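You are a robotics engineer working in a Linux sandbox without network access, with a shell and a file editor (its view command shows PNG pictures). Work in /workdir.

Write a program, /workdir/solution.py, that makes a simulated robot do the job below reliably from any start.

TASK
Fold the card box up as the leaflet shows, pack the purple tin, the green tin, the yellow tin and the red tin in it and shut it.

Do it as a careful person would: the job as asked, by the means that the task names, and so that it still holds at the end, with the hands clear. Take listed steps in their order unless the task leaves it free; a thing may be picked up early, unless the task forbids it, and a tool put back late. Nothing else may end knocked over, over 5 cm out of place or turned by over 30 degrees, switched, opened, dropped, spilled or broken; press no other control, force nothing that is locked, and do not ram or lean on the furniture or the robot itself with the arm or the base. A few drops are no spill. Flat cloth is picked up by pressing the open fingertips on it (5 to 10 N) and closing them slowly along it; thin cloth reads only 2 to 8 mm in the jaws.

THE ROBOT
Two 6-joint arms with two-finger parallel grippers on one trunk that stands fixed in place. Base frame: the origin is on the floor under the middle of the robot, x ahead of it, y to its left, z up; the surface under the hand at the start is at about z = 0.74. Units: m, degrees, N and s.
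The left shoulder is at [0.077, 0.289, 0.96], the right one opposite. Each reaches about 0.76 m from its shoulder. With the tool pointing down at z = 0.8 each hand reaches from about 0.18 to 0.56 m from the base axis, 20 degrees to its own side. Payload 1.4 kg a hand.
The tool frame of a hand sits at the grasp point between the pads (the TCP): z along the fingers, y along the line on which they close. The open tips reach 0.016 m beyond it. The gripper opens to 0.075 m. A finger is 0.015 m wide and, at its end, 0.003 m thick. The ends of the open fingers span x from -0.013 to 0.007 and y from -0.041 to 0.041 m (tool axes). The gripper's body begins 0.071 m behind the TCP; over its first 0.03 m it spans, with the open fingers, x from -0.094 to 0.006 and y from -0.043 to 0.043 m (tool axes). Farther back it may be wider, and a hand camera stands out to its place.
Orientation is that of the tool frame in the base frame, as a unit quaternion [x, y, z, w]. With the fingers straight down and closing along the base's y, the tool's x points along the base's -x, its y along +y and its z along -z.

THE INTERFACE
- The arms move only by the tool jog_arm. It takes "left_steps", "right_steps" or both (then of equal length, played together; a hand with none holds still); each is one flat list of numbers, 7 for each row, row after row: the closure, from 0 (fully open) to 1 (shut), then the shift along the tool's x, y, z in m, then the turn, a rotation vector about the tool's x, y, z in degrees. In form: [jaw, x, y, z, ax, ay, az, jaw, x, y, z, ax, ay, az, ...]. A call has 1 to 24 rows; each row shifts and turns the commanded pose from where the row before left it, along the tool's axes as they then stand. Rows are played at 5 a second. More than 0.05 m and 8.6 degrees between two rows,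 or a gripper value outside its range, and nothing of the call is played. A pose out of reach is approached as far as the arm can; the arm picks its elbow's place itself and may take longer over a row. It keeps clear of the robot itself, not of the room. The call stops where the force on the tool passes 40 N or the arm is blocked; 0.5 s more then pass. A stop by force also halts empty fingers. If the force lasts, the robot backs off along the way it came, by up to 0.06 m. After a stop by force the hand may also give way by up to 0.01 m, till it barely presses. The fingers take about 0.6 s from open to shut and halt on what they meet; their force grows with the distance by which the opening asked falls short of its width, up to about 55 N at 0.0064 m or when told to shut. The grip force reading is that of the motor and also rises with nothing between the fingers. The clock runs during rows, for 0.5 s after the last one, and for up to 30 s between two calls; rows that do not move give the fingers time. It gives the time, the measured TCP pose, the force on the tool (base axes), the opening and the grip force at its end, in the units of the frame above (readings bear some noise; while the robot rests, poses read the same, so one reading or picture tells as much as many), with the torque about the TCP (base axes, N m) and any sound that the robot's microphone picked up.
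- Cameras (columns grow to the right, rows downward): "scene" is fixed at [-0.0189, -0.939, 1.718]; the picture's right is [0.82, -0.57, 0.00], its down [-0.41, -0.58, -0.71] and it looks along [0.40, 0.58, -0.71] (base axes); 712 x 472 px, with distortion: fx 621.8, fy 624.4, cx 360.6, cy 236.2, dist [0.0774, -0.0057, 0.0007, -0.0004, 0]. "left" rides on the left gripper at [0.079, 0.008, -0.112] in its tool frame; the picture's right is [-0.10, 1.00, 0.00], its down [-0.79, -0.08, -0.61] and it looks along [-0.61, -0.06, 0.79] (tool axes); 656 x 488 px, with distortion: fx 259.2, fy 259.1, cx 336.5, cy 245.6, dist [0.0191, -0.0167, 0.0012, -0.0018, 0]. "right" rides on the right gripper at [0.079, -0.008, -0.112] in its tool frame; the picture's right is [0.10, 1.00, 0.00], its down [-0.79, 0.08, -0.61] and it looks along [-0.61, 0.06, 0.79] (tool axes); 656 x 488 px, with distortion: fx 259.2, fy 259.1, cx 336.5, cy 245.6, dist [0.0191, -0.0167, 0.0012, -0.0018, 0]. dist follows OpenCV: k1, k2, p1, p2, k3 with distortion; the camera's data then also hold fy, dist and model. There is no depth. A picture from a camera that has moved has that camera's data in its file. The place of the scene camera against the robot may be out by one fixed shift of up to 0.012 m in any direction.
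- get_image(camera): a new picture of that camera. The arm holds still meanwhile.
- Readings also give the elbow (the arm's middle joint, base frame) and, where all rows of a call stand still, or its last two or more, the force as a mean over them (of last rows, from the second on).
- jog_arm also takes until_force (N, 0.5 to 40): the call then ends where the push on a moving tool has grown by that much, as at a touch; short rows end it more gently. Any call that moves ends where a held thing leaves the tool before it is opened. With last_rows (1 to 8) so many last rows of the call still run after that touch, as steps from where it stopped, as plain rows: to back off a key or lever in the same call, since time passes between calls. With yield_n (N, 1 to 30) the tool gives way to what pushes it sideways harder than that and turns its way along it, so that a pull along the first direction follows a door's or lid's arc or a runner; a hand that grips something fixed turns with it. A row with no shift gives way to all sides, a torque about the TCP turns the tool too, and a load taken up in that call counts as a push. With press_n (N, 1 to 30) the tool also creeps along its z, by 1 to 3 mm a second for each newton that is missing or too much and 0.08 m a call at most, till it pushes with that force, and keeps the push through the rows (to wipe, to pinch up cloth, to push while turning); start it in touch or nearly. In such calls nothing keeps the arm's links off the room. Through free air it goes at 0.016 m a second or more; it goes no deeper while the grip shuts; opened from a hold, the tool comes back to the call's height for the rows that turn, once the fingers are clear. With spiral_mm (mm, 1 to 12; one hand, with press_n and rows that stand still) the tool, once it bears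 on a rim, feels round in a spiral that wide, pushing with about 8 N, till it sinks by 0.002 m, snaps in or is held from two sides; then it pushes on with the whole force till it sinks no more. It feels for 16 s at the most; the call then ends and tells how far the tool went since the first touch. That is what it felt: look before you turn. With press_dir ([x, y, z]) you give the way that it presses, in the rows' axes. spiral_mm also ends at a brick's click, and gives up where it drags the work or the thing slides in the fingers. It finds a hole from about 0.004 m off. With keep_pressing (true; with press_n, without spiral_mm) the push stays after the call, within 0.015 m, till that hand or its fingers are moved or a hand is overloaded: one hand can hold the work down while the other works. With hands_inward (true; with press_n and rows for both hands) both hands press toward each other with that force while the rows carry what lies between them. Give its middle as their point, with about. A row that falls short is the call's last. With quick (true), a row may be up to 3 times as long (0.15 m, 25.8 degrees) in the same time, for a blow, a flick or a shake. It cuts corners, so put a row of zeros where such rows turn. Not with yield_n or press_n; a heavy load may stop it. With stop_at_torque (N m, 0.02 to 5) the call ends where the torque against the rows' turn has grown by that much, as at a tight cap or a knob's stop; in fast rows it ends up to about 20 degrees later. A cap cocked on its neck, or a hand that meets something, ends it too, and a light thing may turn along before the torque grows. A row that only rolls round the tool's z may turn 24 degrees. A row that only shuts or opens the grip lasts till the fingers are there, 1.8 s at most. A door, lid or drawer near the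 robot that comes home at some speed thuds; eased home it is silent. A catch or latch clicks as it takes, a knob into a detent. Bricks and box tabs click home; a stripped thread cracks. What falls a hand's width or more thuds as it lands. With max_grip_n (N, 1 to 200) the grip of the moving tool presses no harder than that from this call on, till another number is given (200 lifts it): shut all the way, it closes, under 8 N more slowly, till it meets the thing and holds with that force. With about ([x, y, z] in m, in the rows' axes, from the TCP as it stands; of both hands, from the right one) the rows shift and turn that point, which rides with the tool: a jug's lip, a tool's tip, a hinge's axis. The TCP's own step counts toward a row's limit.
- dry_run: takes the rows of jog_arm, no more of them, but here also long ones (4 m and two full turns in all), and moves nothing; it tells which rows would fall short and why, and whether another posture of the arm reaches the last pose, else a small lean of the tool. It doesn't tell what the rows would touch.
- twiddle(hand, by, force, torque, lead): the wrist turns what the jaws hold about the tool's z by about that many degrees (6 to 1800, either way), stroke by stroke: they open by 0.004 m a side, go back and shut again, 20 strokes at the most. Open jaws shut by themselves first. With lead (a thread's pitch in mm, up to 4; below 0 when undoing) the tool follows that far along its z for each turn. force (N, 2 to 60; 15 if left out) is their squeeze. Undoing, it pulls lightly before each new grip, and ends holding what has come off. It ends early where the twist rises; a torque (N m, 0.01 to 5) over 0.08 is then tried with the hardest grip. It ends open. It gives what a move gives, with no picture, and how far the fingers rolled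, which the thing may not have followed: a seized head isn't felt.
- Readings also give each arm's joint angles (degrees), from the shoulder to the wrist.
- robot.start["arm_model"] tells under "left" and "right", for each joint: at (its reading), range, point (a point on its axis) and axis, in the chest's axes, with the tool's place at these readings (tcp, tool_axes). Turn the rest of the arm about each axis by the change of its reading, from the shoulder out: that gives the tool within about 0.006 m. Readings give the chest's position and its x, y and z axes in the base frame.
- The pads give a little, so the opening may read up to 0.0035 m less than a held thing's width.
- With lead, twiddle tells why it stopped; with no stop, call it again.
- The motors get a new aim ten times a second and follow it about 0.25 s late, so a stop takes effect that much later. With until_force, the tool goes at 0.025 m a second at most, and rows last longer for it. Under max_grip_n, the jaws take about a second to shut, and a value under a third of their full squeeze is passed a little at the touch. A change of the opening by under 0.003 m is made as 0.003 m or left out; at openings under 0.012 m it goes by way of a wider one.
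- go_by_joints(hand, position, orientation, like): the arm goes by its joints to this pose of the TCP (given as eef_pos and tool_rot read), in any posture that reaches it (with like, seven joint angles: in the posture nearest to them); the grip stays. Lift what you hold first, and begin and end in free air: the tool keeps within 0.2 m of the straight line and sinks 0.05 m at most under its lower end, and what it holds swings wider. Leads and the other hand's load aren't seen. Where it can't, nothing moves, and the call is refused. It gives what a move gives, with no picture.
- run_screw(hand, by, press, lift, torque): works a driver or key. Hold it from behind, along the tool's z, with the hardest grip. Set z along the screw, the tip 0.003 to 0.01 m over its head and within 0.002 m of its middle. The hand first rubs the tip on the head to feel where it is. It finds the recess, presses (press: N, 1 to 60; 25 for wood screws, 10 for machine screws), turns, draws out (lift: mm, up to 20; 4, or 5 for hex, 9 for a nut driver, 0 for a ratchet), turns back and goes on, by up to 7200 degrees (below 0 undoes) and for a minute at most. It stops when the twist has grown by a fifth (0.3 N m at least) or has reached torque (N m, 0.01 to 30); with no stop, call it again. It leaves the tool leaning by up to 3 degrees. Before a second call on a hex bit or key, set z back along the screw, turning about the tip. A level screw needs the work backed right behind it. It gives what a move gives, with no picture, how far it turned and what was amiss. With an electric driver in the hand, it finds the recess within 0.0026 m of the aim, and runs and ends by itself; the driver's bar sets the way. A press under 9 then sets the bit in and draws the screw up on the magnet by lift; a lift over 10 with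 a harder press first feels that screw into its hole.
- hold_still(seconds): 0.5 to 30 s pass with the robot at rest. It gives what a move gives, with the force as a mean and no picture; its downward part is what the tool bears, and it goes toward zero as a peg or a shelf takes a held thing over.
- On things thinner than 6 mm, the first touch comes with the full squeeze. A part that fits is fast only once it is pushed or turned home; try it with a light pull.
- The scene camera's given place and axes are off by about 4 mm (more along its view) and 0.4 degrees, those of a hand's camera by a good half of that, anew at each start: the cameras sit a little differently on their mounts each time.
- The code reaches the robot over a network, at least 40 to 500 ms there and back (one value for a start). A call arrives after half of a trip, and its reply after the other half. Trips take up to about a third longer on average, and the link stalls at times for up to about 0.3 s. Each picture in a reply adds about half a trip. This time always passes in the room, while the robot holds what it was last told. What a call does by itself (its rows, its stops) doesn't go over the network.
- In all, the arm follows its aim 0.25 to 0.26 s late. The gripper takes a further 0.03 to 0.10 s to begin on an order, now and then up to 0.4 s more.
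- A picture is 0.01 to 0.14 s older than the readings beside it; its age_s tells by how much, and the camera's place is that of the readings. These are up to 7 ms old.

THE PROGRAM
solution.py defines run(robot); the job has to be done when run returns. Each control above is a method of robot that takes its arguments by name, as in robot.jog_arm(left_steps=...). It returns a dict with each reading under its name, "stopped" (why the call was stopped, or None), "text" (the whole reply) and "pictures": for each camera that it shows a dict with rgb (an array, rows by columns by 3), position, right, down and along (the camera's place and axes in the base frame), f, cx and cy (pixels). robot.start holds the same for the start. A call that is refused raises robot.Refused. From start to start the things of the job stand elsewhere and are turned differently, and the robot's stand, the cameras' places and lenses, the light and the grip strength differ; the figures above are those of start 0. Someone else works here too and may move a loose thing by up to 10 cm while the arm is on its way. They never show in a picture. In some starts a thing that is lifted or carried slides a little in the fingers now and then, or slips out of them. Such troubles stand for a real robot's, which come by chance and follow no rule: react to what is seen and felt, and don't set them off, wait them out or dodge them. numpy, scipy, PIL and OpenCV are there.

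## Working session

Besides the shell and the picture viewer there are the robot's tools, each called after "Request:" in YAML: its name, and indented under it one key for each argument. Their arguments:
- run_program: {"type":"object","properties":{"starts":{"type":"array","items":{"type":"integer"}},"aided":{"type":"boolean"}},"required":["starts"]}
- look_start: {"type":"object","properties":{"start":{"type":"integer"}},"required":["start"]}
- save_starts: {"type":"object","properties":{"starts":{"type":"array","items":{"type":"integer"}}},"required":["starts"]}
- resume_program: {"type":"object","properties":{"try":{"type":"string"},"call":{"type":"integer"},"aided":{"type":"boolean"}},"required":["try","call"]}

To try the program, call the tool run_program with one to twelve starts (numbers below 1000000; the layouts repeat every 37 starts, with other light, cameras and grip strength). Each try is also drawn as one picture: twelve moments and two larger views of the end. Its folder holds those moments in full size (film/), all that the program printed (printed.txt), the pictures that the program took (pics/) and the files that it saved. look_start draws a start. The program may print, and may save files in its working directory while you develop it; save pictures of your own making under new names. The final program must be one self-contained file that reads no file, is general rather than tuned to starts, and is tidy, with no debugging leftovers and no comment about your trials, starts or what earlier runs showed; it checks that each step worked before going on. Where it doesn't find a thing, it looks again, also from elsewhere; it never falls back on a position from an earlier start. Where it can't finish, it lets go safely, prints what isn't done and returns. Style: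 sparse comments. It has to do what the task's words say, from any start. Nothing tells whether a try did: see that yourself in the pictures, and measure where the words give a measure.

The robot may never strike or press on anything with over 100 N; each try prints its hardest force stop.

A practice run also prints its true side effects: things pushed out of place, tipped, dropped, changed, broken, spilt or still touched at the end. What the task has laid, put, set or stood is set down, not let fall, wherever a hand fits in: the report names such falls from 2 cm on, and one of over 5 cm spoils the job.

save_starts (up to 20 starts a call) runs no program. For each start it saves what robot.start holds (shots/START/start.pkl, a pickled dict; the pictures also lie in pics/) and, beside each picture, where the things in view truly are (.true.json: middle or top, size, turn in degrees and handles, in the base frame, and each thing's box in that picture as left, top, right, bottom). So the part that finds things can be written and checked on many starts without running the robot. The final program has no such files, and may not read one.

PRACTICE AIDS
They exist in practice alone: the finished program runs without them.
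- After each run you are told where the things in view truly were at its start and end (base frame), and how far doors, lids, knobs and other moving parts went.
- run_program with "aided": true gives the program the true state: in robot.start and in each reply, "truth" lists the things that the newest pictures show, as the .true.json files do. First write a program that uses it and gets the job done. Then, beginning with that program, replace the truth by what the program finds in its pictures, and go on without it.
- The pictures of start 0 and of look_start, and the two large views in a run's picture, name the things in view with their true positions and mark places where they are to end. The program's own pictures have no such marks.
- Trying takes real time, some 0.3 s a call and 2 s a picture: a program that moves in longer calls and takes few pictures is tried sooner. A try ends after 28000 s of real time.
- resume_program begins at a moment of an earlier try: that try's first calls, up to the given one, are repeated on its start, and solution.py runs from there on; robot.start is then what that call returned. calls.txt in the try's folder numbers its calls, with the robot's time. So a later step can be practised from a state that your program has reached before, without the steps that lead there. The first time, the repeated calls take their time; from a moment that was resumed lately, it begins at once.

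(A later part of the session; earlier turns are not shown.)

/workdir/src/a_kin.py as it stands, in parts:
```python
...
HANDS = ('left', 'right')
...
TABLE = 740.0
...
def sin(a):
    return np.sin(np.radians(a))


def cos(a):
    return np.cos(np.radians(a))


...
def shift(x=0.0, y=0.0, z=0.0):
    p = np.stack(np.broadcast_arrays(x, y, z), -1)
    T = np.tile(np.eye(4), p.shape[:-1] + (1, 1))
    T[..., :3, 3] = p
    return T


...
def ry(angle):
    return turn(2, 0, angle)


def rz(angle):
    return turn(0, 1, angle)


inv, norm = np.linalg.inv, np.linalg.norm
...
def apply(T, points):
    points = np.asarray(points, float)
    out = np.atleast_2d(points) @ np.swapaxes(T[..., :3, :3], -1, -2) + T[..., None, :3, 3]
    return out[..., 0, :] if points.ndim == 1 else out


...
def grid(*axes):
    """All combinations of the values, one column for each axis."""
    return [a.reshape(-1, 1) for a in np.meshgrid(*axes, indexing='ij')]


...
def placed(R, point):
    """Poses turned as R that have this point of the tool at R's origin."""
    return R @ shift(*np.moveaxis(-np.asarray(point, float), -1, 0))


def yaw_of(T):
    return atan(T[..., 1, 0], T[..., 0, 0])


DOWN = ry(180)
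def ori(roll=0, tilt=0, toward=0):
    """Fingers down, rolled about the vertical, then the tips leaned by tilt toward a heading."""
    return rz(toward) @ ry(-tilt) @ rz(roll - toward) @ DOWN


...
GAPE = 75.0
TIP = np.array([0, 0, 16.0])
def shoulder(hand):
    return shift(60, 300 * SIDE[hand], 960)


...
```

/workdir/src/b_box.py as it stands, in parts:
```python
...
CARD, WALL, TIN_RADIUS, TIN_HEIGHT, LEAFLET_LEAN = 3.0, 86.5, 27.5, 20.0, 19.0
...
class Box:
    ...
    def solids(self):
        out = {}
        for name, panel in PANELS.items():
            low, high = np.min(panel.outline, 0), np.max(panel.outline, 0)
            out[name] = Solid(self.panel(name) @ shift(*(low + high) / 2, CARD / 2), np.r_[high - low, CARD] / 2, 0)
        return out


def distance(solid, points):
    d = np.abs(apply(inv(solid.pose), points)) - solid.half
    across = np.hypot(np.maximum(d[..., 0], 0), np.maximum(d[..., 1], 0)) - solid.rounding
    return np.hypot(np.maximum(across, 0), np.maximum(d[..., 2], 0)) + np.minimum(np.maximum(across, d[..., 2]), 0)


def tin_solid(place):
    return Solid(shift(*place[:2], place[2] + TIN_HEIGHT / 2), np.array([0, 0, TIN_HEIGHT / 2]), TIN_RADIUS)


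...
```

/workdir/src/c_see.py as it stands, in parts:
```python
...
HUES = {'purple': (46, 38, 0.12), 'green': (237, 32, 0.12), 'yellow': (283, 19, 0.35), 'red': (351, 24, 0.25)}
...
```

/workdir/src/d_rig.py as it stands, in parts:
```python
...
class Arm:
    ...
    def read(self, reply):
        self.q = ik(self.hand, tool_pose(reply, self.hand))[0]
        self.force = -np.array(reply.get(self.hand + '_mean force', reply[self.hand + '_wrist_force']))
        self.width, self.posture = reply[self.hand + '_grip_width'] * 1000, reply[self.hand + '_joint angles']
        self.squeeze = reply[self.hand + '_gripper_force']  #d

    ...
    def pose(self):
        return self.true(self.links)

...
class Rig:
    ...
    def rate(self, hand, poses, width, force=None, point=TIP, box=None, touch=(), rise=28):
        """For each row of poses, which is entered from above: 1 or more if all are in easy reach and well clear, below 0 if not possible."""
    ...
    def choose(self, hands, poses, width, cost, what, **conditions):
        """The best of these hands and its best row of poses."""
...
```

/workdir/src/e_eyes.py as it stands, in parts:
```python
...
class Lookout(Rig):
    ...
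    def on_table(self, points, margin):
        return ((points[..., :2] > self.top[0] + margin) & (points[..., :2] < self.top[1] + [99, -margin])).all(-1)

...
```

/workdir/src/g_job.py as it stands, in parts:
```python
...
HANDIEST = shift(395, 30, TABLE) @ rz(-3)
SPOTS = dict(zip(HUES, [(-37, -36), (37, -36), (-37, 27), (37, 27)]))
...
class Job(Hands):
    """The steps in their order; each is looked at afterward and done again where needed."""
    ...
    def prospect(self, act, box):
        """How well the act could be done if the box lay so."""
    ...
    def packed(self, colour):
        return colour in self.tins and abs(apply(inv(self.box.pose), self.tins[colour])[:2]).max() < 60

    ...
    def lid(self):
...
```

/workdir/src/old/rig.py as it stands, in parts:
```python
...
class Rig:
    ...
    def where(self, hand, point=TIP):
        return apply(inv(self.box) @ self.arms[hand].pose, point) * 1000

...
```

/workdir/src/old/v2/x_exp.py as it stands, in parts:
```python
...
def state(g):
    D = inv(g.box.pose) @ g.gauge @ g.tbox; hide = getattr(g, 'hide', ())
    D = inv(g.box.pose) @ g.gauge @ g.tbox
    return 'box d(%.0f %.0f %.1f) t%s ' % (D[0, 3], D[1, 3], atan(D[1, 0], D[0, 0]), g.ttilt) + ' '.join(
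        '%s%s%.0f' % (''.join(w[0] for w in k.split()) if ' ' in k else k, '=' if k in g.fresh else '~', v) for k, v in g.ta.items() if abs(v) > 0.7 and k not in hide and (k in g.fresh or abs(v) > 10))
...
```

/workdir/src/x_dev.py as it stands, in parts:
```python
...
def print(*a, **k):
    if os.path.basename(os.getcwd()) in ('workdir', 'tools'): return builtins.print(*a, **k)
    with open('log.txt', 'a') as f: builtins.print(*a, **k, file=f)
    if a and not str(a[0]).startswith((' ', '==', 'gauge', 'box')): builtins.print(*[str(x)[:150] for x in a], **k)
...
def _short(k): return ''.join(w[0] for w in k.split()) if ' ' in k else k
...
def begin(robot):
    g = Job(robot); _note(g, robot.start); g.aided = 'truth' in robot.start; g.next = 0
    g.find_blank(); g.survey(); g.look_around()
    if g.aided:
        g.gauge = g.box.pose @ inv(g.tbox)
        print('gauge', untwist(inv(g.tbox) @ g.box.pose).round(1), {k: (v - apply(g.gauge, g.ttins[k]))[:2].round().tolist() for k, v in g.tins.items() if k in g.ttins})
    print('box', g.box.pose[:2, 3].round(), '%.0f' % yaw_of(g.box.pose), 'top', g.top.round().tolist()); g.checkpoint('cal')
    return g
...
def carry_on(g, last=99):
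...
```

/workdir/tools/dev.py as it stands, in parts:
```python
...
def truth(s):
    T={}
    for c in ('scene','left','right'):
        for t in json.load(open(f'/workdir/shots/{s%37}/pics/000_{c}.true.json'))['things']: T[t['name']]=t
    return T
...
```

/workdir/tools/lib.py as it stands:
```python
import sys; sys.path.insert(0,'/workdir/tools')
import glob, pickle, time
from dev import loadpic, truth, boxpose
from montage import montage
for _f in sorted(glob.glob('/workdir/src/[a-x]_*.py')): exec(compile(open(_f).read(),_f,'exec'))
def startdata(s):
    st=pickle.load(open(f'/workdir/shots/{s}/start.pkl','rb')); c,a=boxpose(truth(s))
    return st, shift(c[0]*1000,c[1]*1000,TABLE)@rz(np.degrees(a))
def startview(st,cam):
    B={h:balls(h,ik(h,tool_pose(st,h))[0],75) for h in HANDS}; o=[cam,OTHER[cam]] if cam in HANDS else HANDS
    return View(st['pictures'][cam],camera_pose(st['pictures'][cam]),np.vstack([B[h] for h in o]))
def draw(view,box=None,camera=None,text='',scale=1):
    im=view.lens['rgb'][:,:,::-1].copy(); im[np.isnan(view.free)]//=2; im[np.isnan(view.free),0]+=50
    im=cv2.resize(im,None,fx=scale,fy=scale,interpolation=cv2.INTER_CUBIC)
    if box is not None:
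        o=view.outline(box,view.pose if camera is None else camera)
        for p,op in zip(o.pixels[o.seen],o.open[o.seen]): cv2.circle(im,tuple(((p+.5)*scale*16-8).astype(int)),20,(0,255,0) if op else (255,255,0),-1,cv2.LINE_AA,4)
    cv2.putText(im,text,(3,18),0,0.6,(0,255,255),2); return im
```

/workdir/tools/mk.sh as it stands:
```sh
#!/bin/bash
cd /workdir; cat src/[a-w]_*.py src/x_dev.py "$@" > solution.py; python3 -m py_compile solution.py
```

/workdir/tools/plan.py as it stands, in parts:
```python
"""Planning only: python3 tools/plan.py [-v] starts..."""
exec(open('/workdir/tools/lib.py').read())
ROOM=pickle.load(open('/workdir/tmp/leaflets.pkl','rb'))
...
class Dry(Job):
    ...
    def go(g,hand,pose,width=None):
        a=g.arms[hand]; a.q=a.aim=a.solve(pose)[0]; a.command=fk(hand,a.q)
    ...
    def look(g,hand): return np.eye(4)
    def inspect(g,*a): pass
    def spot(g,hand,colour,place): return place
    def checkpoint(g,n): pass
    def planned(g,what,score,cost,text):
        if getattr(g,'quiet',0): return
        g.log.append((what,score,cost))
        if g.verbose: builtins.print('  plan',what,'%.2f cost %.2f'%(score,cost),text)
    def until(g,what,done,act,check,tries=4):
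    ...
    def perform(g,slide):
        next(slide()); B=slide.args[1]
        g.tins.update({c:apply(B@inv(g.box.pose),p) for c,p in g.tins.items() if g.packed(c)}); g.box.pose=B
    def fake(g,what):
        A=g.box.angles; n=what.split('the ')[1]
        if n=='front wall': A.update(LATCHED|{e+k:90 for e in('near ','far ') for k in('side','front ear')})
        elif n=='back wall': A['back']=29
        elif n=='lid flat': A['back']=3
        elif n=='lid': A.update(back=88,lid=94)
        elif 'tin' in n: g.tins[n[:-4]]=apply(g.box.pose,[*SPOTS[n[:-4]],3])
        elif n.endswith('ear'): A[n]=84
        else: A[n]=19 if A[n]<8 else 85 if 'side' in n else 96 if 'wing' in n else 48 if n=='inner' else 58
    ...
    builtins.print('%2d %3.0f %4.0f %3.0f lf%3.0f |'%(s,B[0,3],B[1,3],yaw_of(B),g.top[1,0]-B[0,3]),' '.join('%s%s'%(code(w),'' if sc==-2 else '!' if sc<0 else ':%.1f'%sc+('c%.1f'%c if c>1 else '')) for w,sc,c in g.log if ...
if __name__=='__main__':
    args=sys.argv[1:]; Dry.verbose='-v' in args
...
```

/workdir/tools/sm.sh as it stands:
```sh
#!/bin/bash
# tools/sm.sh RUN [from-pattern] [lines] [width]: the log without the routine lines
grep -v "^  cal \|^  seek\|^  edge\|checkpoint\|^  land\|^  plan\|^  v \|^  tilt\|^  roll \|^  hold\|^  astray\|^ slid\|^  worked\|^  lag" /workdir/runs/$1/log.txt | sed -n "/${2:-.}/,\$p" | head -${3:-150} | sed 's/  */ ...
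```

```bash
cd /workdir; cat > tmp/t.py <<'E'
import sys; sys.argv=['x']
src=open('tools/plan.py').read().replace("if __name__=='__main__'","if 0"); exec(src)
P=[]
for s in range(37):
    T=truth(s); L=ROOM[s][0]
    for c in HUES:
        if c+' tin' in T: p=np.array(T[c+' tin']['centre'])*1000; P.append((s,c,p[0],p[1],L[0,3]-p[0],p[1]-L[1,3]))
P.sort(key=lambda r:-np.hypot(r[2]-60,r[3]-300))
for r in P[:12]: print(r[0],r[1],np.round(r[2:]),'r %.0f'%np.hypot(r[2]-60,r[3]-300))
for r in P[-12:]: print(r[0],r[1],np.round(r[2:]),'r %.0f'%np.hypot(r[2]-60,r[3]-300))
g=Dry(0); g.box=Box(shift(400,-400,TABLE)); g.tins={}; g.fixtures.pop('leaflet')
for r in list(range(120,300,20))+list(range(440,660,20)):
    tilt=np.array([0,12,24,36,48,60])[:,None]
    poses=placed(shift(60+r*cos(-20),300+r*sin(-20),749)@ori(-20,tilt,-20),TIP)
    print(r,g.rate('left',poses,GAPE,rise=55).round(1),g.rate('left',placed(shift(60+r*cos(-20),300+r*sin(-20),749)@ori(-20,-tilt,-20),TIP),GAPE,rise=55).round(1))
E
OMP_NUM_THREADS=1 python3 tmp/t.py
```

```text
0 red [672.  23.  17. 267.] r 672
10 red [674. 135.  24. 320.] r 636
22 red [621.   6.   6. 257.] r 633
24 red [624.  27.  15. 258.] r 627
33 red [669. 201.  23. 152.] r 617
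35 red [624.  74.  18. 270.] r 608
6 red [566.  -9.  19. 273.] r 593
23 red [617. 104.  25. 264.] r 590
19 red [622. 143.   6. 279.] r 584
0 yellow [579.  68. 110. 312.] r 568
26 red [613. 182.  34. 299.] r 565
14 red [612. 214.  31. 307.] r 559
34 purple [234. 126. 305. 277.] r 246
17 yellow [271. 175. 314. 231.] r 245
4 purple [281. 276. 302. 253.] r 222
16 purple [276. 256. 307. 281.] r 220
3 purple [235. 179. 304. 360.] r 213
5 purple [219. 160. 312. 334.] r 212
12 purple [210. 165. 278. 228.] r 202
1 purple [247. 244. 285. 278.] r 195
17 purple [254. 282. 331. 338.] r 195
8 purple [214. 196. 315. 290.] r 186
2 purple [221. 210. 320. 239.] r 184
36 purple [231. 234. 297. 254.] r 183
120 [ -4.3  -4.9  -0.9  -1.7 -10.1  -7.7] [-4.3 -2.  -1.4 -0.8 -0.6 -1.2]
140 [ -2.6  -4.9  -0.4  -1.8 -10.1 -13. ] [-2.6 -2.  -1.   0.4 -0.6 -1.2]
160 [ -2.4  -3.2  -2.8  -1.5  -9.5 -13.9] [-2.4 -2.   0.4  0.4 -0.6 -1.2]
180 [ -2.4  -2.4  -2.8  -1.  -10.4 -15.3] [-2.4 -0.8  1.5  0.4 -0.6 -1.2]
200 [ -1.7  -2.4  -2.4  -0.5  -3.5 -17.4] [-1.7  0.8  1.5  0.4 -0.6 -0.5]
220 [ -0.1  -2.3  -2.4  -2.3  -1.3 -20.3] [-0.1  1.5  1.5  0.4 -0.6 -1.1]
240 [ 1.4 -0.7 -2.4 -2.3 -0.7 -7.5] [ 1.4  1.5  1.5  0.4 -0.1 -1.7]
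260 [ 1.5  0.8 -0.9 -2.3 -0.2 -4.8] [ 1.5  1.5  1.5  0.4 -0.7 -2.5]
280 [ 1.5  1.5  0.6 -0.7 -1.5 -2.9] [ 1.5  1.5  1.5  0.4 -1.4 -4.3]
440 [ 1.5  1.5  1.5  1.5  1.1 -0.5] [  1.5  -1.2  -4.8  -9.1 -12.8 -15.9]
460 [ 1.5  1.5  1.5  1.5  1.1 -0.5] [  1.5  -2.1  -6.8 -11.1 -14.8 -17.8]
480 [ 0.   1.5  1.5  1.5  1.1 -0.5] [  0.   -4.1  -8.8 -13.1 -16.7 -19.8]
500 [-1.2  1.5  1.5  1.5  1.1 -0.5] [ -1.2  -6.1 -10.8 -15.1 -18.7 -21.8]
520 [-3.   1.5  1.5  1.5  1.1 -0.5] [ -3.   -8.1 -12.8 -17.1 -20.7 -23.7]
540 [-4.9 -1.1  1.5  1.5  1.1 -0.5] [ -4.9 -10.1 -14.8 -19.1 -22.7 -25.7]
560 [-6.9 -1.6  1.5  1.5  1.1 -0.5] [ -6.9 -12.1 -16.8 -21.1 -24.7 -27.7]
580 [-8.9 -3.6  1.3  1.5  1.1 -0.5] [ -8.9 -14.1 -18.8 -23.1 -26.7 -29.7]
  why left reach[0]=-10.93 j4[0]=0.95 j3[0]=1.47
600 [-10.9  -5.6  -1.2   1.5   1.1  -0.5] [-10.9 -16.1 -20.8 -25.  -28.7 -31.6]
  why left reach[0]=-12.93 j4[0]=0.97 j3[0]=1.47
620 [-12.9  -7.5  -2.1   1.5   1.1  -0.5] [-12.9 -18.1 -22.8 -27.  -30.7 -33.6]
  why left reach[0]=-14.92 j4[0]=0.98 j3[0]=1.47
640 [-14.9  -9.5  -4.1   0.6   1.1  -0.5] [-14.9 -20.1 -24.8 -29.  -32.7 -35.6]
```

```bash
cd /workdir; tools/e <<'E'
cut('f',"    def pack(self, colour, x, y):","        arm, (start, end) = self.arms[hand], poses[i]",'''    def bring(self, colour, targets, costs):
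        """Takes a tin to one of these places and sets it down."""
        place = self.tins.pop(colour)
        target, roll, tilt, spin = grid(range(len(targets)), np.arange(-180, 180, 15), np.r_[-36:37:12, 46], np.arange(-90, 91, 30))
        ends = shift(*np.moveaxis(np.where([[True], [False]], place, targets[target]), -1, 0)) @ rz(yaw_of(self.box.pose))
        poses = ends @ placed(rz(roll + spin * np.array([1, 0])) @ shift(z=9) @ ry(tilt) @ DOWN, TIP)
        cost, gape = abs(tilt) / 80 + abs(spin) / 400 + costs[target], 66 if self.inside(place) else GAPE
        try:
            hand, i = self.choose(HANDS, poses, np.array([gape, 62]), cost, f'move the {colour} tin', rise=55)
        finally:
            self.tins[colour] = place
''')
sub('f',"self.go(hand, shift(z=55) @ start, GAPE)","self.go(hand, shift(z=55) @ start, gape)")
sub('f',"self.spot(hand, colour, ends[1, :3, 3])","self.spot(hand, colour, targets[target[i, 0]])")
sub('f',"for colour, place in self.tins.items() if self.packed(colour)})","for colour, place in self.tins.items() if self.inside(place)})")
sub('f',"    def spot(self, hand, colour, place):",'''    def inside(self, place):
        return abs(apply(inv(self.box.pose), place)[:2]).max() < 62

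    def spot(self, hand, colour, place):''')
sub('g',"for colour, place in self.tins.items() if not self.packed(colour)]","for place in self.tins.values() if not self.inside(place)]")
sub('g','''        real, self.box, self.merits = self.box, box, []
        self.quiet = True  #d
''','''        real, (self.box, self.merits) = (self.box, self.merits), (box, [])
        self.quiet = getattr(self, 'quiet', 0) + 1  #d
''')
sub('g','''            self.box = real
            self.quiet = False  #d
''','''            self.box, self.merits = real
            self.quiet -= 1  #d
''')
cut('g',"    def packed(self, colour):","    def lid(self):",'''    def room_for(self, colour, places, solids=()):
        others = [tin_solid(place) for other, place in self.tins.items() if other != colour]
        return np.min([distance(solid, places + [0, 0, 10]) for solid in others + list(solids)], 0) - TIN_RADIUS

    def pack(self, colour):
        x, y = (a[:, 0] for a in grid(np.arange(-49, 50, 4), np.arange(-48, 41, 3)))
        places = apply(self.box.pose, np.c_[x, y, 0 * x + CARD])
        cost = np.hypot(x - SPOTS[colour][0], y - SPOTS[colour][1]) / 40 + np.clip(5 - self.room_for(colour, places), 0, None) / 5
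        best = np.argsort(cost)[:1]
        return self.bring(colour, places[best], cost[best] / 10)

    def fetch(self, colour):
        """Stands a tin that is hard to reach on a handier part of the table."""
        x, y = (a[:, 0] for a in grid(np.arange(300, 520, 35), np.arange(0, 350, 35)))
        places = np.c_[x, y, 0 * x + TABLE]
        room = self.room_for(colour, places, [self.fixtures['leaflet'], *self.box.solids().values()])
        cost = np.hypot(x - 420, y - 230) / 300 + np.clip(50 - room, 0, None) / 50
        cost += 20 * (~self.on_table(places, 40) | (room < 15) | (norm(places - self.box.pose[:3, 3], axis=1) < 120))
        best = np.argsort(cost)[:4]
        return self.bring(colour, places[best], cost[best])

    def tin(self, colour):
        pack, check, first = partial(self.pack, colour), partial(self.find_tin, colour), self.tins[colour]

        def fetched():
            return norm(self.tins[colour] - first) > 60 or max(self.prospect(pack, box) for box in (self.box, Box(HANDIEST, self.box.angles))) > -0.3

        def done():
            """A tin that has come down out of place may stay there if it is in no other's way."""
            place = self.tins.get(colour)
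            if place is None or not self.inside(place):
                return False
            later = [SPOTS[other] for other in HUES if not self.inside(self.tins[other])]
            return self.setbacks > 2 or all(norm(apply(inv(self.box.pose), place)[:2] - spot) > 48 for spot in later)

        with suppress(Trouble):
            self.until(f'fetch the {colour} tin', fetched, partial(self.fetch, colour), check, 2)
        self.until(f'pack the {colour} tin', done, pack, lambda: done() and not self.setbacks or check(), 5)

''')
sub('g',"SPOTS = dict(zip(HUES, [(-37, -36), (37, -36), (-37, 27), (37, 27)]))","SPOTS = dict(zip(HUES, [(-37, -36), (35, -36), (-37, 27), (35, 27)]))")
E
sed -i "s/g.tins.items() if g.packed(c)/g.tins.items() if g.inside(p)/; s/elif 'tin' in n: g.tins\[n\[:-4\]\]=apply(g.box.pose,\[\*SPOTS\[n\[:-4\]\],3\])/elif 'tin' in n: g.tins[n[:-4]]=apply(g.box.pose,[*SPOTS[n[:-4]],3]) if 'pack' in what else g.fetched/" tools/plan.py
python3 - <<'E'
s=open('/workdir/tools/plan.py').read()
s=s.replace("    def inspect(g,*a): pass\n","    def inspect(g,*a): pass\n    def bring(g,colour,targets,costs):\n        g.fetched=targets[0]\n        if len(targets)>1 and not getattr(g,'quiet',0): g.log.append(('- F%.0f,%.0f'%tuple(targets[0][:2]),-2,0))\n        return Job.bring(g,colour,targets,costs)\n")
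open('/workdir/tools/plan.py','w').write(s)
E
pkill -f tools/plan.py; tail -16 tmp/plan2.txt | cut -c1-200; OMP_NUM_THREADS=1 python3 tools/plan.py -v 0 2>&1 | tail -12
```

```text
 8 342  -68 -23 lf187 | ->390,-32,-10 ->390,-68,-15 ->400,16,-10 ->380,-20,-10 ->390,28,-5 ->350,28,-10 PT:0.1
 9 436 -162  -1 lf143 | ->400,-116,-5 ->400,-8,-5 YT:0.2
10 465 -159  18 lf233 | ->410,-92,-10 ->420,-104,10 ->400,16,-5
11 396 -121  11 lf177 | ->350,-56,5 ->370,-56,-5 ->400,28,-5
12 255  -97  -8 lf233 | ->360,-56,-10 ->340,-20,-5 ->360,-32,-10 ->370,28,-10 NW:0.1c10.0 ->370,-20,-10 PT:0.1 ->380,28,-5
13 387 -195  -7 lf207 | ->360,-56,5
14 420  -63  -4 lf223 | ->390,-68,0 ->390,-44,-10 ->420,28,0
15 500  -54  -1 lf140 | ->450,-44,-10 ->430,-32,-20 ->460,16,-10 ->420,-80,-20 ->400,-8,5 RT:0.2
16 389  -22 -12 lf194 | ->400,28,-5 ->400,64,0
17 355  -48 -21 lf230 | ->430,16,-10 ->380,28,-10 ->400,28,-5 ->400,64,0
18 310 -141 -30 lf229 | ->370,-152,0 ->360,-8,0
19 428 -162 -11 lf200 | ->420,16,5 ->400,28,-5
20 366 -117   4 lf167 | ->330,-116,-15 ->350,-80,-15 ->380,4,0 ->370,-8,-15
21 358  -96 -21 lf217 | ->390,-92,5 ->400,28,-5 RT:0.3
22 450 -247 -10 lf177 | ->440,-140,-10 ->420,-128,-20 ->450,-92,0 ->440,-80,-10 ->360,28,-5
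23 419 -160   1 lf223 | pNS:1.5c20.0 ->380,-20,0 ->400,28,-5
  arrange -0.06 -> 0.25 ('near side', array([400.,  28.]), -5)
  plan slide the box 1.50 cost 0.00 left
  plan move the yellow tin 0.29 cost 0.45 left
  arrange -inf -> -inf None
  why left reach[0]=-1.30 j6[0]=-1.24 table[1]=-0.45
  why right j6[0]=-2.43 reach[0]=-1.20 table[1]=-0.45
  plan move the red tin -1.30 cost 20.66 left
found no way to move the red tin
  why right top[0]=0.06 reach[0]=0.07 inner[0]=0.11
  plan move the red tin 0.52 cost 0.00 left
  plan shut the lid 0.81 cost 0.00 work 0.87 hold 0.81 gap 2.01
 0 478 -191  -8 lf211 | ->400,-188,-5 ->440,-80,5 ->400,-68,-5 ->400,28,-5 YT:0.3 RT!
```

```bash
cd /workdir; cat > tmp/t.py <<'E'
import sys; sys.argv=['x']
src=open('tools/plan.py').read().replace("if __name__=='__main__'","if 0"); exec(src)
g=Dry(0); print(g.top, g.tins); g.box=Box(shift(400,-400,TABLE)); g.tins={}; g.fixtures.pop('leaflet')
for r in list(range(630,700,10)):
    tilt=np.array([36,40,44,48,52,56])[:,None]
    poses=placed(shift(60+r*cos(-20),300+r*sin(-20),749)@ori(-20,tilt,-20),TIP)
    print(r,g.rate('left',poses,GAPE,rise=55).round(1))
g=Dry(0); p=g.tins.pop('red'); g.box=Box(shift(400,-400,TABLE))
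for yaw in (-35,-30,-24,-20,-15):
    poses=placed(shift(*p)@shift(z=9)@ori(yaw,tilt,yaw),TIP); print(yaw,g.rate('left',poses,GAPE,rise=55).round(1))
E
OMP_NUM_THREADS=1 python3 tmp/t.py
```

```text
[[ 315. -623.]
 [ 689.  122.]] {'purple': array([391.,  68., 740.]), 'green': array([489.,  53., 740.]), 'yellow': array([579.,  68., 740.]), 'red': array([672.,  23., 740.])}
630 [1.5 1.5 1.5 1.1 0.6 0. ]
640 [0.6 1.5 1.5 1.1 0.6 0. ]
650 [-1.1  1.4  1.5  1.1  0.6  0. ]
660 [-1.2  0.1  1.5  1.1  0.6  0. ]
670 [-1.9 -1.2  1.1  1.1  0.6  0. ]
680 [-2.9 -1.3 -1.1  1.1  0.6  0. ]
690 [-3.9 -2.3 -1.2  0.5  0.6  0. ]
-35 [-2.3 -1.2  0.5  0.7  0.6  0. ]
-30 [-2.1 -1.2  0.8  0.6  0.4  0. ]
-24 [-2.1 -1.2  0.9  0.5  0.2  0. ]
-20 [-2.1 -1.2  0.7  0.3 -0.1 -0.4]
-15 [-2.2 -1.2  0.6  0.1 -0.3 -0.8]
```

```bash
cd /workdir; tools/e <<'E'
sub('f',"np.r_[-36:37:12, 46]","np.r_[-45, -36:37:12]")
cut('g',"        x, y = (a[:, 0] for a in grid(np.arange(300, 520, 35), np.arange(0, 350, 35)))","    def tin(self",'''        x, y = (a[:, 0] for a in grid(np.arange(self.top[0, 0] + 45, self.top[1, 0] - 40, 35), self.top[1, 1] - np.arange(45, 250, 35)))
        places = np.c_[x, y, 0 * x + TABLE]
        room = self.room_for(colour, places, [self.fixtures['leaflet'], *self.box.solids().values()])
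        cost = np.maximum(abs(norm((places - shoulder('left')[:3, 3])[:, :2], axis=1) - 390) - 90, 0) / 200 + np.clip(50 - room, 0, None) / 100
        cost += 20 * ((room < 15) | (norm(places - self.box.pose[:3, 3], axis=1) < 120) | (norm(places - self.tins[colour], axis=1) < 70))
        best = np.argsort(cost)[:6]
        return self.bring(colour, places[best], cost[best])

''')
E
python3 - <<'E'
s=open('/workdir/tools/plan.py').read()
s=s.replace("""        g.fetched=targets[0]
        if len(targets)>1 and not getattr(g,'quiet',0): g.log.append(('- F%.0f,%.0f'%tuple(targets[0][:2]),-2,0))
        return Job.bring(g,colour,targets,costs)
""","""        gen=Job.bring(g,colour,targets,costs); next(gen); L=gen.gi_frame.f_locals; g.fetched=targets[L['target'][L['i'],0]]
        if len(targets)>1 and not getattr(g,'quiet',0): g.log.append(('- F%.0f,%.0f'%tuple(g.fetched[:2]),-2,0))
        yield
""")
open('/workdir/tools/plan.py','w').write(s)
E
OMP_NUM_THREADS=1 python3 tools/plan.py -v 0 2>&1 | tail -12
```

```text
  plan fold the tuck 0.99 cost 0.44 work 1.44 hold 0.99 gap 1.79
  plan fold the back wall 1.50 cost 0.33 work 1.50 hold 1.50 gap 1.69
  plan move the purple tin 1.10 cost 0.07 left
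  plan move the green tin 0.62 cost 0.45 right
  arrange -0.06 -> 0.25 ('near side', array([400.,  28.]), -5)
  plan slide the box 1.50 cost 0.00 left
  plan move the yellow tin 0.29 cost 0.45 left
  why right reach[0]=-1.20 green[1]=0.39 far side[1]=0.67
  plan move the red tin 1.03 cost 1.10 left
  plan move the red tin 0.49 cost 0.38 left
  plan shut the lid 0.81 cost 0.00 work 0.87 hold 0.81 gap 2.01
 0 478 -191  -8 lf211 | ->400,-188,-5 ->440,-80,5 ->400,-68,-5 ->400,28,-5 YT:0.3 -F570,77
```

```bash
cd /workdir; cat > tmp/full.py <<'E'
def run(robot):
    g = begin(robot); carry_on(g)
    print('  end', g.state('left'), {_short(k): round(v) for k, v in g.ta.items()})
E
tools/mk.sh tmp/full.py
```

```text
(no output)
```

Request:
run_program:
  starts: [31]
  aided: true

```text
start 31: the program ran to its end; ended at 887 s after 460 calls; force stops 0; side effects: none; picture: runs/087_start31/film.png
truly, at the start (base frame, m): card box middle [0.394, -0.138, 0.741], turned 168.0 degrees; purple tin middle [0.28, 0.181, 0.75], turned 63.0 degrees; card box inside top [0.394, -0.14, 0.743], turned 168.0 degrees; green tin middle [0.373, 0.153, 0.75], turned -109.0 degrees; yellow tin middle [0.284, 0.063, 0.75], turned 9.0 degrees; red tin middle [0.506, 0.162, 0.75], turned -29.0 degrees; card box right side middle [0.285, -0.115, 0.741], turned to 0.0 degrees (shut 90.0, open 0.0); card box right back ear middle [0.261, -0.224, 0.741], turned to 0.0 degrees (shut 90.0, open 0.0); card box right front ear middle [0.309, -0.005, 0.741], turned to -0.0 degrees (shut 90.0, open 0.0); card box back wall middle [0.371, -0.248, 0.741], turned to -0.0 degrees (shut 90.0, open 0.0); card box front wall middle [0.418, -0.028, 0.741], turned to -0.0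 degrees (shut 90.0, open 0.0); card box wall top middle [0.424, 0.0, 0.741], turned to -0.0 degrees (shut 90.0, open 0.0); card box inner wall middle [0.43, 0.028, 0.741], turned to -0.0 degrees (shut 90.0, open 0.0); card box left side middle [0.504, -0.162, 0.741], turned to 0.0 degrees (shut 90.0, open 0.0); card box right lid wing middle [0.248, -0.335, 0.741], turned to 0.0 degrees (shut 90.0, open 0.0); card box left back ear middle [0.48, -0.271, 0.741], turned to 0.0 degrees (shut 90.0, open 0.0)
truly, at the end (base frame, m): card box middle [0.397, -0.138, 0.742], turned 169.0 degrees; purple tin middle [0.28, 0.181, 0.75], turned 63.0 degrees; card box inside top [0.397, -0.14, 0.743], turned 169.0 degrees; green tin middle [0.373, 0.153, 0.75], turned -109.0 degrees; yellow tin middle [0.284, 0.063, 0.75], turned 9.0 degrees; red tin middle [0.506, 0.162, 0.75], turned -29.0 degrees; card box right front ear middle [0.351, -0.039, 0.773], turned to 79.5 degrees (shut 90.0, open 0.0); card box inner wall middle [0.426, 0.012, 0.765], turned to 70.8 degrees (shut 90.0, open 0.0); card box front wall middle [0.419, -0.028, 0.742], turned to 0.2 degrees (shut 90.0, open 0.0); card box wall top middle [0.424, 0.0, 0.742], turned to 0.1 degrees (shut 90.0, open 0.0); card box left front ear middle [0.474, -0.063, 0.77], turned to 79.6 degrees (shut 90.0, open 0.0); card box right side middle [0.307, -0.121, 0.767], turned to 77.3 degrees (shut 90.0, open 0.0); card box left side middle [0.485, -0.155, 0.767], turned to 83.0 degrees (shut 90.0, open 0.0); card box right back ear middle [0.282, -0.229, 0.766], turned to -7.0 degrees (shut 90.0, open 0.0); card box right lid wing middle [0.255, -0.337, 0.742], turned to 0.0 degrees (shut 90.0, open 0.0); card box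 lid middle [0.355, -0.353, 0.741], turned to 0.0 degrees (shut 90.0, open 0.0)
truly, parts that move: card box right side turns from 90 (shut) to 0 (open) degrees: 0 at the start, 0 to 144.1 on the way, 77.3 at the end; card box right back ear turns from 90 (shut) to 0 (open) degrees: 0 at the start, -21.5 to 0 on the way, -7 at the end; card box right front ear turns from 90 (shut) to 0 (open) degrees: -0 at the start, -21.5 to 146.9 on the way, 79.5 at the end; card box back wall turns from 90 (shut) to 0 (open) degrees: -0 at the start, -0 to 0.7 on the way, -0 at the end; card box front wall turns from 90 (shut) to 0 (open) degrees: -0 at the start, -0.8 to 14.5 on the way, 0.2 at the end; card box wall top turns from 90 (shut) to 0 (open) degrees: -0 at the start, -0.2 to 14.1 on the way, 0.1 at the end; card box inner wall turns from 90 (shut) to 0 (open) degrees: -0 at the start, -0 to 131.5 on the way, 70.8 at the end; card box left side turns from 90 (shut) to 0 (open) degrees: 0 at the start, 0 to 147 on the way, 83 at the end
fold the front wall: the front wall is not between the fingers
fold the front wall: the front wall is not between the fingers
fold the front wall: the front wall is not between the fingers
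fold the front wall: the front wall is not between the fingers
fold the front wall: the front wall is not between the fingers
NOT DONE fold the front wall it did not work out
```

Request:
run_program:
  starts: [2]
  aided: true

```text
start 2: the program ran to its end; ended at 1172 s after 518 calls; force stops 1, the hardest at 40 N; side effects: none; picture: runs/088_start2/film.png
truly, at the start (base frame, m): card box middle [0.325, -0.047, 0.741], turned -169.0 degrees; purple tin middle [0.221, 0.21, 0.75], turned 66.0 degrees; card box inside top [0.325, -0.049, 0.743], turned -169.0 degrees; green tin middle [0.314, 0.243, 0.75], turned -107.0 degrees; yellow tin middle [0.408, 0.252, 0.75], turned -78.0 degrees; red tin middle [0.489, 0.261, 0.75], turned -91.0 degrees; card box front wall middle [0.304, 0.063, 0.741], turned to -0.0 degrees (shut 90.0, open 0.0); card box right side middle [0.215, -0.068, 0.741], turned to 0.0 degrees (shut 90.0, open 0.0); card box right front ear middle [0.194, 0.042, 0.741], turned to -0.0 degrees (shut 90.0, open 0.0); card box wall top middle [0.298, 0.091, 0.741], turned to -0.0 degrees (shut 90.0, open 0.0); card box inner wall middle [0.293, 0.119, 0.741], turned to -0.0 degrees (shut 90.0, open 0.0); card box left side middle [0.435, -0.026, 0.741], turned to 0.0 degrees (shut 90.0, open 0.0); card box back wall middle [0.346, -0.158, 0.741], turned to -0.0 degrees (shut 90.0, open 0.0); card box left front ear middle [0.414, 0.084, 0.741], turned to -0.0 degrees (shut 90.0, open 0.0); card box right back ear middle [0.236, -0.178, 0.741], turned to 0.0 degrees (shut 90.0, open 0.0); card box left back ear middle [0.456, -0.136, 0.741], turned to 0.0 degrees (shut 90.0, open 0.0)
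truly, at the end (base frame, m): card box middle [0.39, -0.015, 0.742], turned 171.0 degrees; purple tin middle [0.221, 0.21, 0.75], turned 66.0 degrees; card box inside top [0.39, -0.016, 0.743], turned 171.0 degrees; green tin middle [0.314, 0.243, 0.75], turned -107.0 degrees; yellow tin middle [0.408, 0.252, 0.75], turned -78.0 degrees; red tin middle [0.489, 0.261, 0.75], turned -91.0 degrees; card box right front ear middle [0.344, 0.082, 0.77], turned to 80.1 degrees (shut 90.0, open 0.0); card box inner wall middle [0.416, 0.151, 0.751], turned to 24.7 degrees (shut 90.0, open 0.0); card box wall top middle [0.412, 0.125, 0.742], turned to -1.6 degrees (shut 90.0, open 0.0); card box front wall middle [0.407, 0.096, 0.742], turned to 0.2 degrees (shut 90.0, open 0.0); card box left front ear middle [0.463, 0.064, 0.769], turned to 79.2 degrees (shut 90.0, open 0.0); card box right side middle [0.302, -0.001, 0.767], turned to 83.7 degrees (shut 90.0, open 0.0); card box lid flap middle [0.342, -0.333, 0.742], turned to 0.0 degrees (shut 90.0, open 0.0); card box right lid wing middle [0.256, -0.219, 0.742], turned to 0.0 degrees (shut 90.0, open 0.0); card box left side middle [0.478, -0.028, 0.767], turned to 85.6 degrees (shut 90.0, open 0.0); card box lid middle [0.357, -0.231, 0.741], turned to -0.0 degrees (shut 90.0, open 0.0)
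truly, parts that move: card box front wall turns from 90 (shut) to 0 (open) degrees: -0 at the start, -0.1 to 11.5 on the way, 0.2 at the end; card box right side turns from 90 (shut) to 0 (open) degrees: 0 at the start, 0 to 153 on the way, 83.7 at the end; card box right front ear turns from 90 (shut) to 0 (open) degrees: -0 at the start, -51.8 to 150.5 on the way, 80.1 at the end; card box wall top turns from 90 (shut) to 0 (open) degrees: -0 at the start, -5.2 to 14.5 on the way, -1.6 at the end; card box inner wall turns from 90 (shut) to 0 (open) degrees: -0 at the start, -0 to 96.8 on the way, 24.7 at the end; card box left side turns from 90 (shut) to 0 (open) degrees: 0 at the start, 0 to 153.1 on the way, 85.6 at the end; card box back wall turns from 90 (shut) to 0 (open) degrees: -0 at the start, -0.2 to 0.5 on the way, -0 at the end; card box left front ear turns from 90 (shut) to 0 (open) degrees: -0 at the start, -50.4 to 149.6 on the way, 79.2 at the end
fold the front wall: the front wall is not between the fingers
fold the front wall: the front wall is not between the fingers
fold the front wall: the front wall is not between the fingers
fold the front wall: the left hand is held up
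STOP left stopped in row 2 (right hand): the force on the tool passed its limit at 40 N (the readings are from after the stop); the commanded pose is now the me
fold the front wall: the front wall is not between the fingers
NOT DONE fold the front wall it did not work out
```

```bash
cd /workdir; for r in runs/087* runs/088*; do ls -l --time-style=full-iso $r/at_* | awk '{print $7,$9}' | sort | sed -n '1p;$p'; done; tools/sm.sh 087_start31 . 200 120
```

```text
00:50:28.454019532 runs/087_start31/at_42.pkl
01:09:27.626737457 runs/087_start31/at_455.pkl
01:12:01.956146384 runs/088_start2/at_40.pkl
01:45:31.450509636 runs/088_start2/at_513.pkl

gauge [3 12.1 0 0 0 1.8] {'purple': [-2.0, 1.0], 'green': [1.0, 1.0], 'yellow': [1.0, 0.0], 'red': [-1.0, 2.0]}
box [399 -127] -10 top [[213.0, -457.0], [602.0, 234.0]]
== far side | L #45 r 47/47 d(-3 -0 -0.0) 
 u -14.5 [63 63 63 62 62 60 59 39 5] d(-2 -0 -0.0) fs=12 | I #65 r 92/127 42/43 d(-2 -2 0.7) fs=12/12 ffe=0/0 fbe=-1/0
== far side | L #67 r 67/66 d(-2 -3 0.0) 
 over d(-2 -3 0.0) fs=141 fbe=-12 ffe=-12 | I #99 l 124/148 44/45 d(2 -1 0.2) fs=81/84 ffe=-12/-10 fbe=-11/-10
== near side | L #102 r 59/61 d(0 -1 0.2) 
 u -18.1 [64 64 64 64 63 62 62 61 60] d(-2 -1 0.2) ns=44 fs=84 | I #121 r 134/169 43/43 d(0 0 -0.1) ns=16/18 nfe=2/0 nbe=1/0
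== near side | L #123 r 85/99 d(1 -1 -0.3) 
 lag r 0 [-8 -2 -1] [4 -0 3]
 over d(5 -1 0.8) ns=135 nbe=-2 nfe=-2 | I #152 r 139/150 68/76 d(-1 -2 0.4) ns=82/83 nfe=-7/-7 nbe=-7/-7
== inner | L #155 r 85/103 d(-0 -2 0.3) 
 u -21.0 [66 65 65 65 62 58 58 58 57 55 54] d(1 -3 -0.5) top=10 inner=37
 route l lack 0.40 [0.7 -1.52] | I #177 l 149/187 26/29 d(1 -3 0.2) inner=14/14
== inner | L #179 l 93/133 d(2 -2 0.0) 
 lag l 4 [1 -6 4] [-2 -8 -2]
 over d(1 -1 -0.1) top=11 inner=91 | I #202 l 128/155 27/30 d(2 -0 0.1) inner=45/48
== near front ear | L #204 l 139/182 d(-0 -1 0.1) inner=43/48
 over d(-0 -1 0.1) ns=85 nfe=147 inner=48 | I #228 l 103/140 16/23 d(1 1 0.6) nfe=81/80
== far front ear | L #230 l 127/164 d(0 -0 0.7) inner=42/48
 over d(0 -0 0.7) inner=48 fs=86 ffe=151 | I #254 l 96/126 14/23 d(-0 -0 0.2) ffe=80/80 | I #257 l 125/184 16/23 d(-1 -1 0.4) ffe=79/80
== front wall | L #259 l 146/211 d(-0 -1 -0.0) 
 lag l 40 [-12 -4 -10] [-3 0 1]
 rolled w 0.0 d(-0 -1 0.1) ns=84 nfe=82 inner=49
fold the front wall: the front wall is not between the fingers | I #296 l 164/237 44/46 d(-0 1 0.5) front=-2/0 top=10/-0 inner=37/49 ffe=83/80~
== front wall | L #298 l 140/197 d(1 -2 0.2) top=10/-0 inner=37/49 ffe=84/80
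 lag l 2 [-4 5 -5] [2 -2 -1]
 lag l 40 [-14 -6 -9] [-2 -1 -0]
 rolled w 0.0 d(1 -2 0.2) nfe=74 top=-0 inner=50 fbe=-10 ffe=80
fold the front wall: the front wall is not between the fingers | I #336 l 134/228 33/46 d(1 -1 0.1) front=8/0 top=6/-0 inner=23/50 nfe=77/69
== front wall
 arrange 0.04 -> -0.18 None | L #338 l 141/224 d(1 -0 0.1) front=8/0 top=7/-0 inner=24/50 nfe=75/69 ffe=83/80
 rolled w 2.4 d(1 -0 0.2) nfe=90 front=0 top=-0 inner=68 ffe=80
fold the front wall: the front wall is not between the fingers | I #375 l 140/194 40/47 d(-1 1 0.2) front=-2/0 top=13/-0 inner=52/68
== front wall | L #377 l 156/214 d(1 -0 0.2) top=15/-0 inner=53/68 ffe=83/80
 rolled w 2.4 d(2 -0 0.2) nfe=90 top=1 inner=68 ffe=80
fold the front wall: the front wall is not between the fingers | I #416 l 181/247 54/65 d(-1 -0 0.1) front=-0/0 top=15/1 inner=55/68
== front wall
 arrange -0.01 -> -0.24 None | L #418 l 161/234 d(1 0 0.3) top=14/1 inner=55/68
 rolled w 2.4 d(1 0 0.2) nfe=90 top=0 inner=71 fbe=-10
fold the front wall: the front wall is not between the fingers | I #455 l 176/244 55/64 d(-0 -1 0.1) front=-0/0 top=15/0 inner=56/71
NOT DONE fold the front wall it did not work out
 end d(-0 -1 0.1) top=0 inner=71 {'ns': 77, 'nbe': -7, 'nfe': 80, 'back': 0, 'front': 0, 'top': 0, 'inner': 71, 'fs': 83
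```

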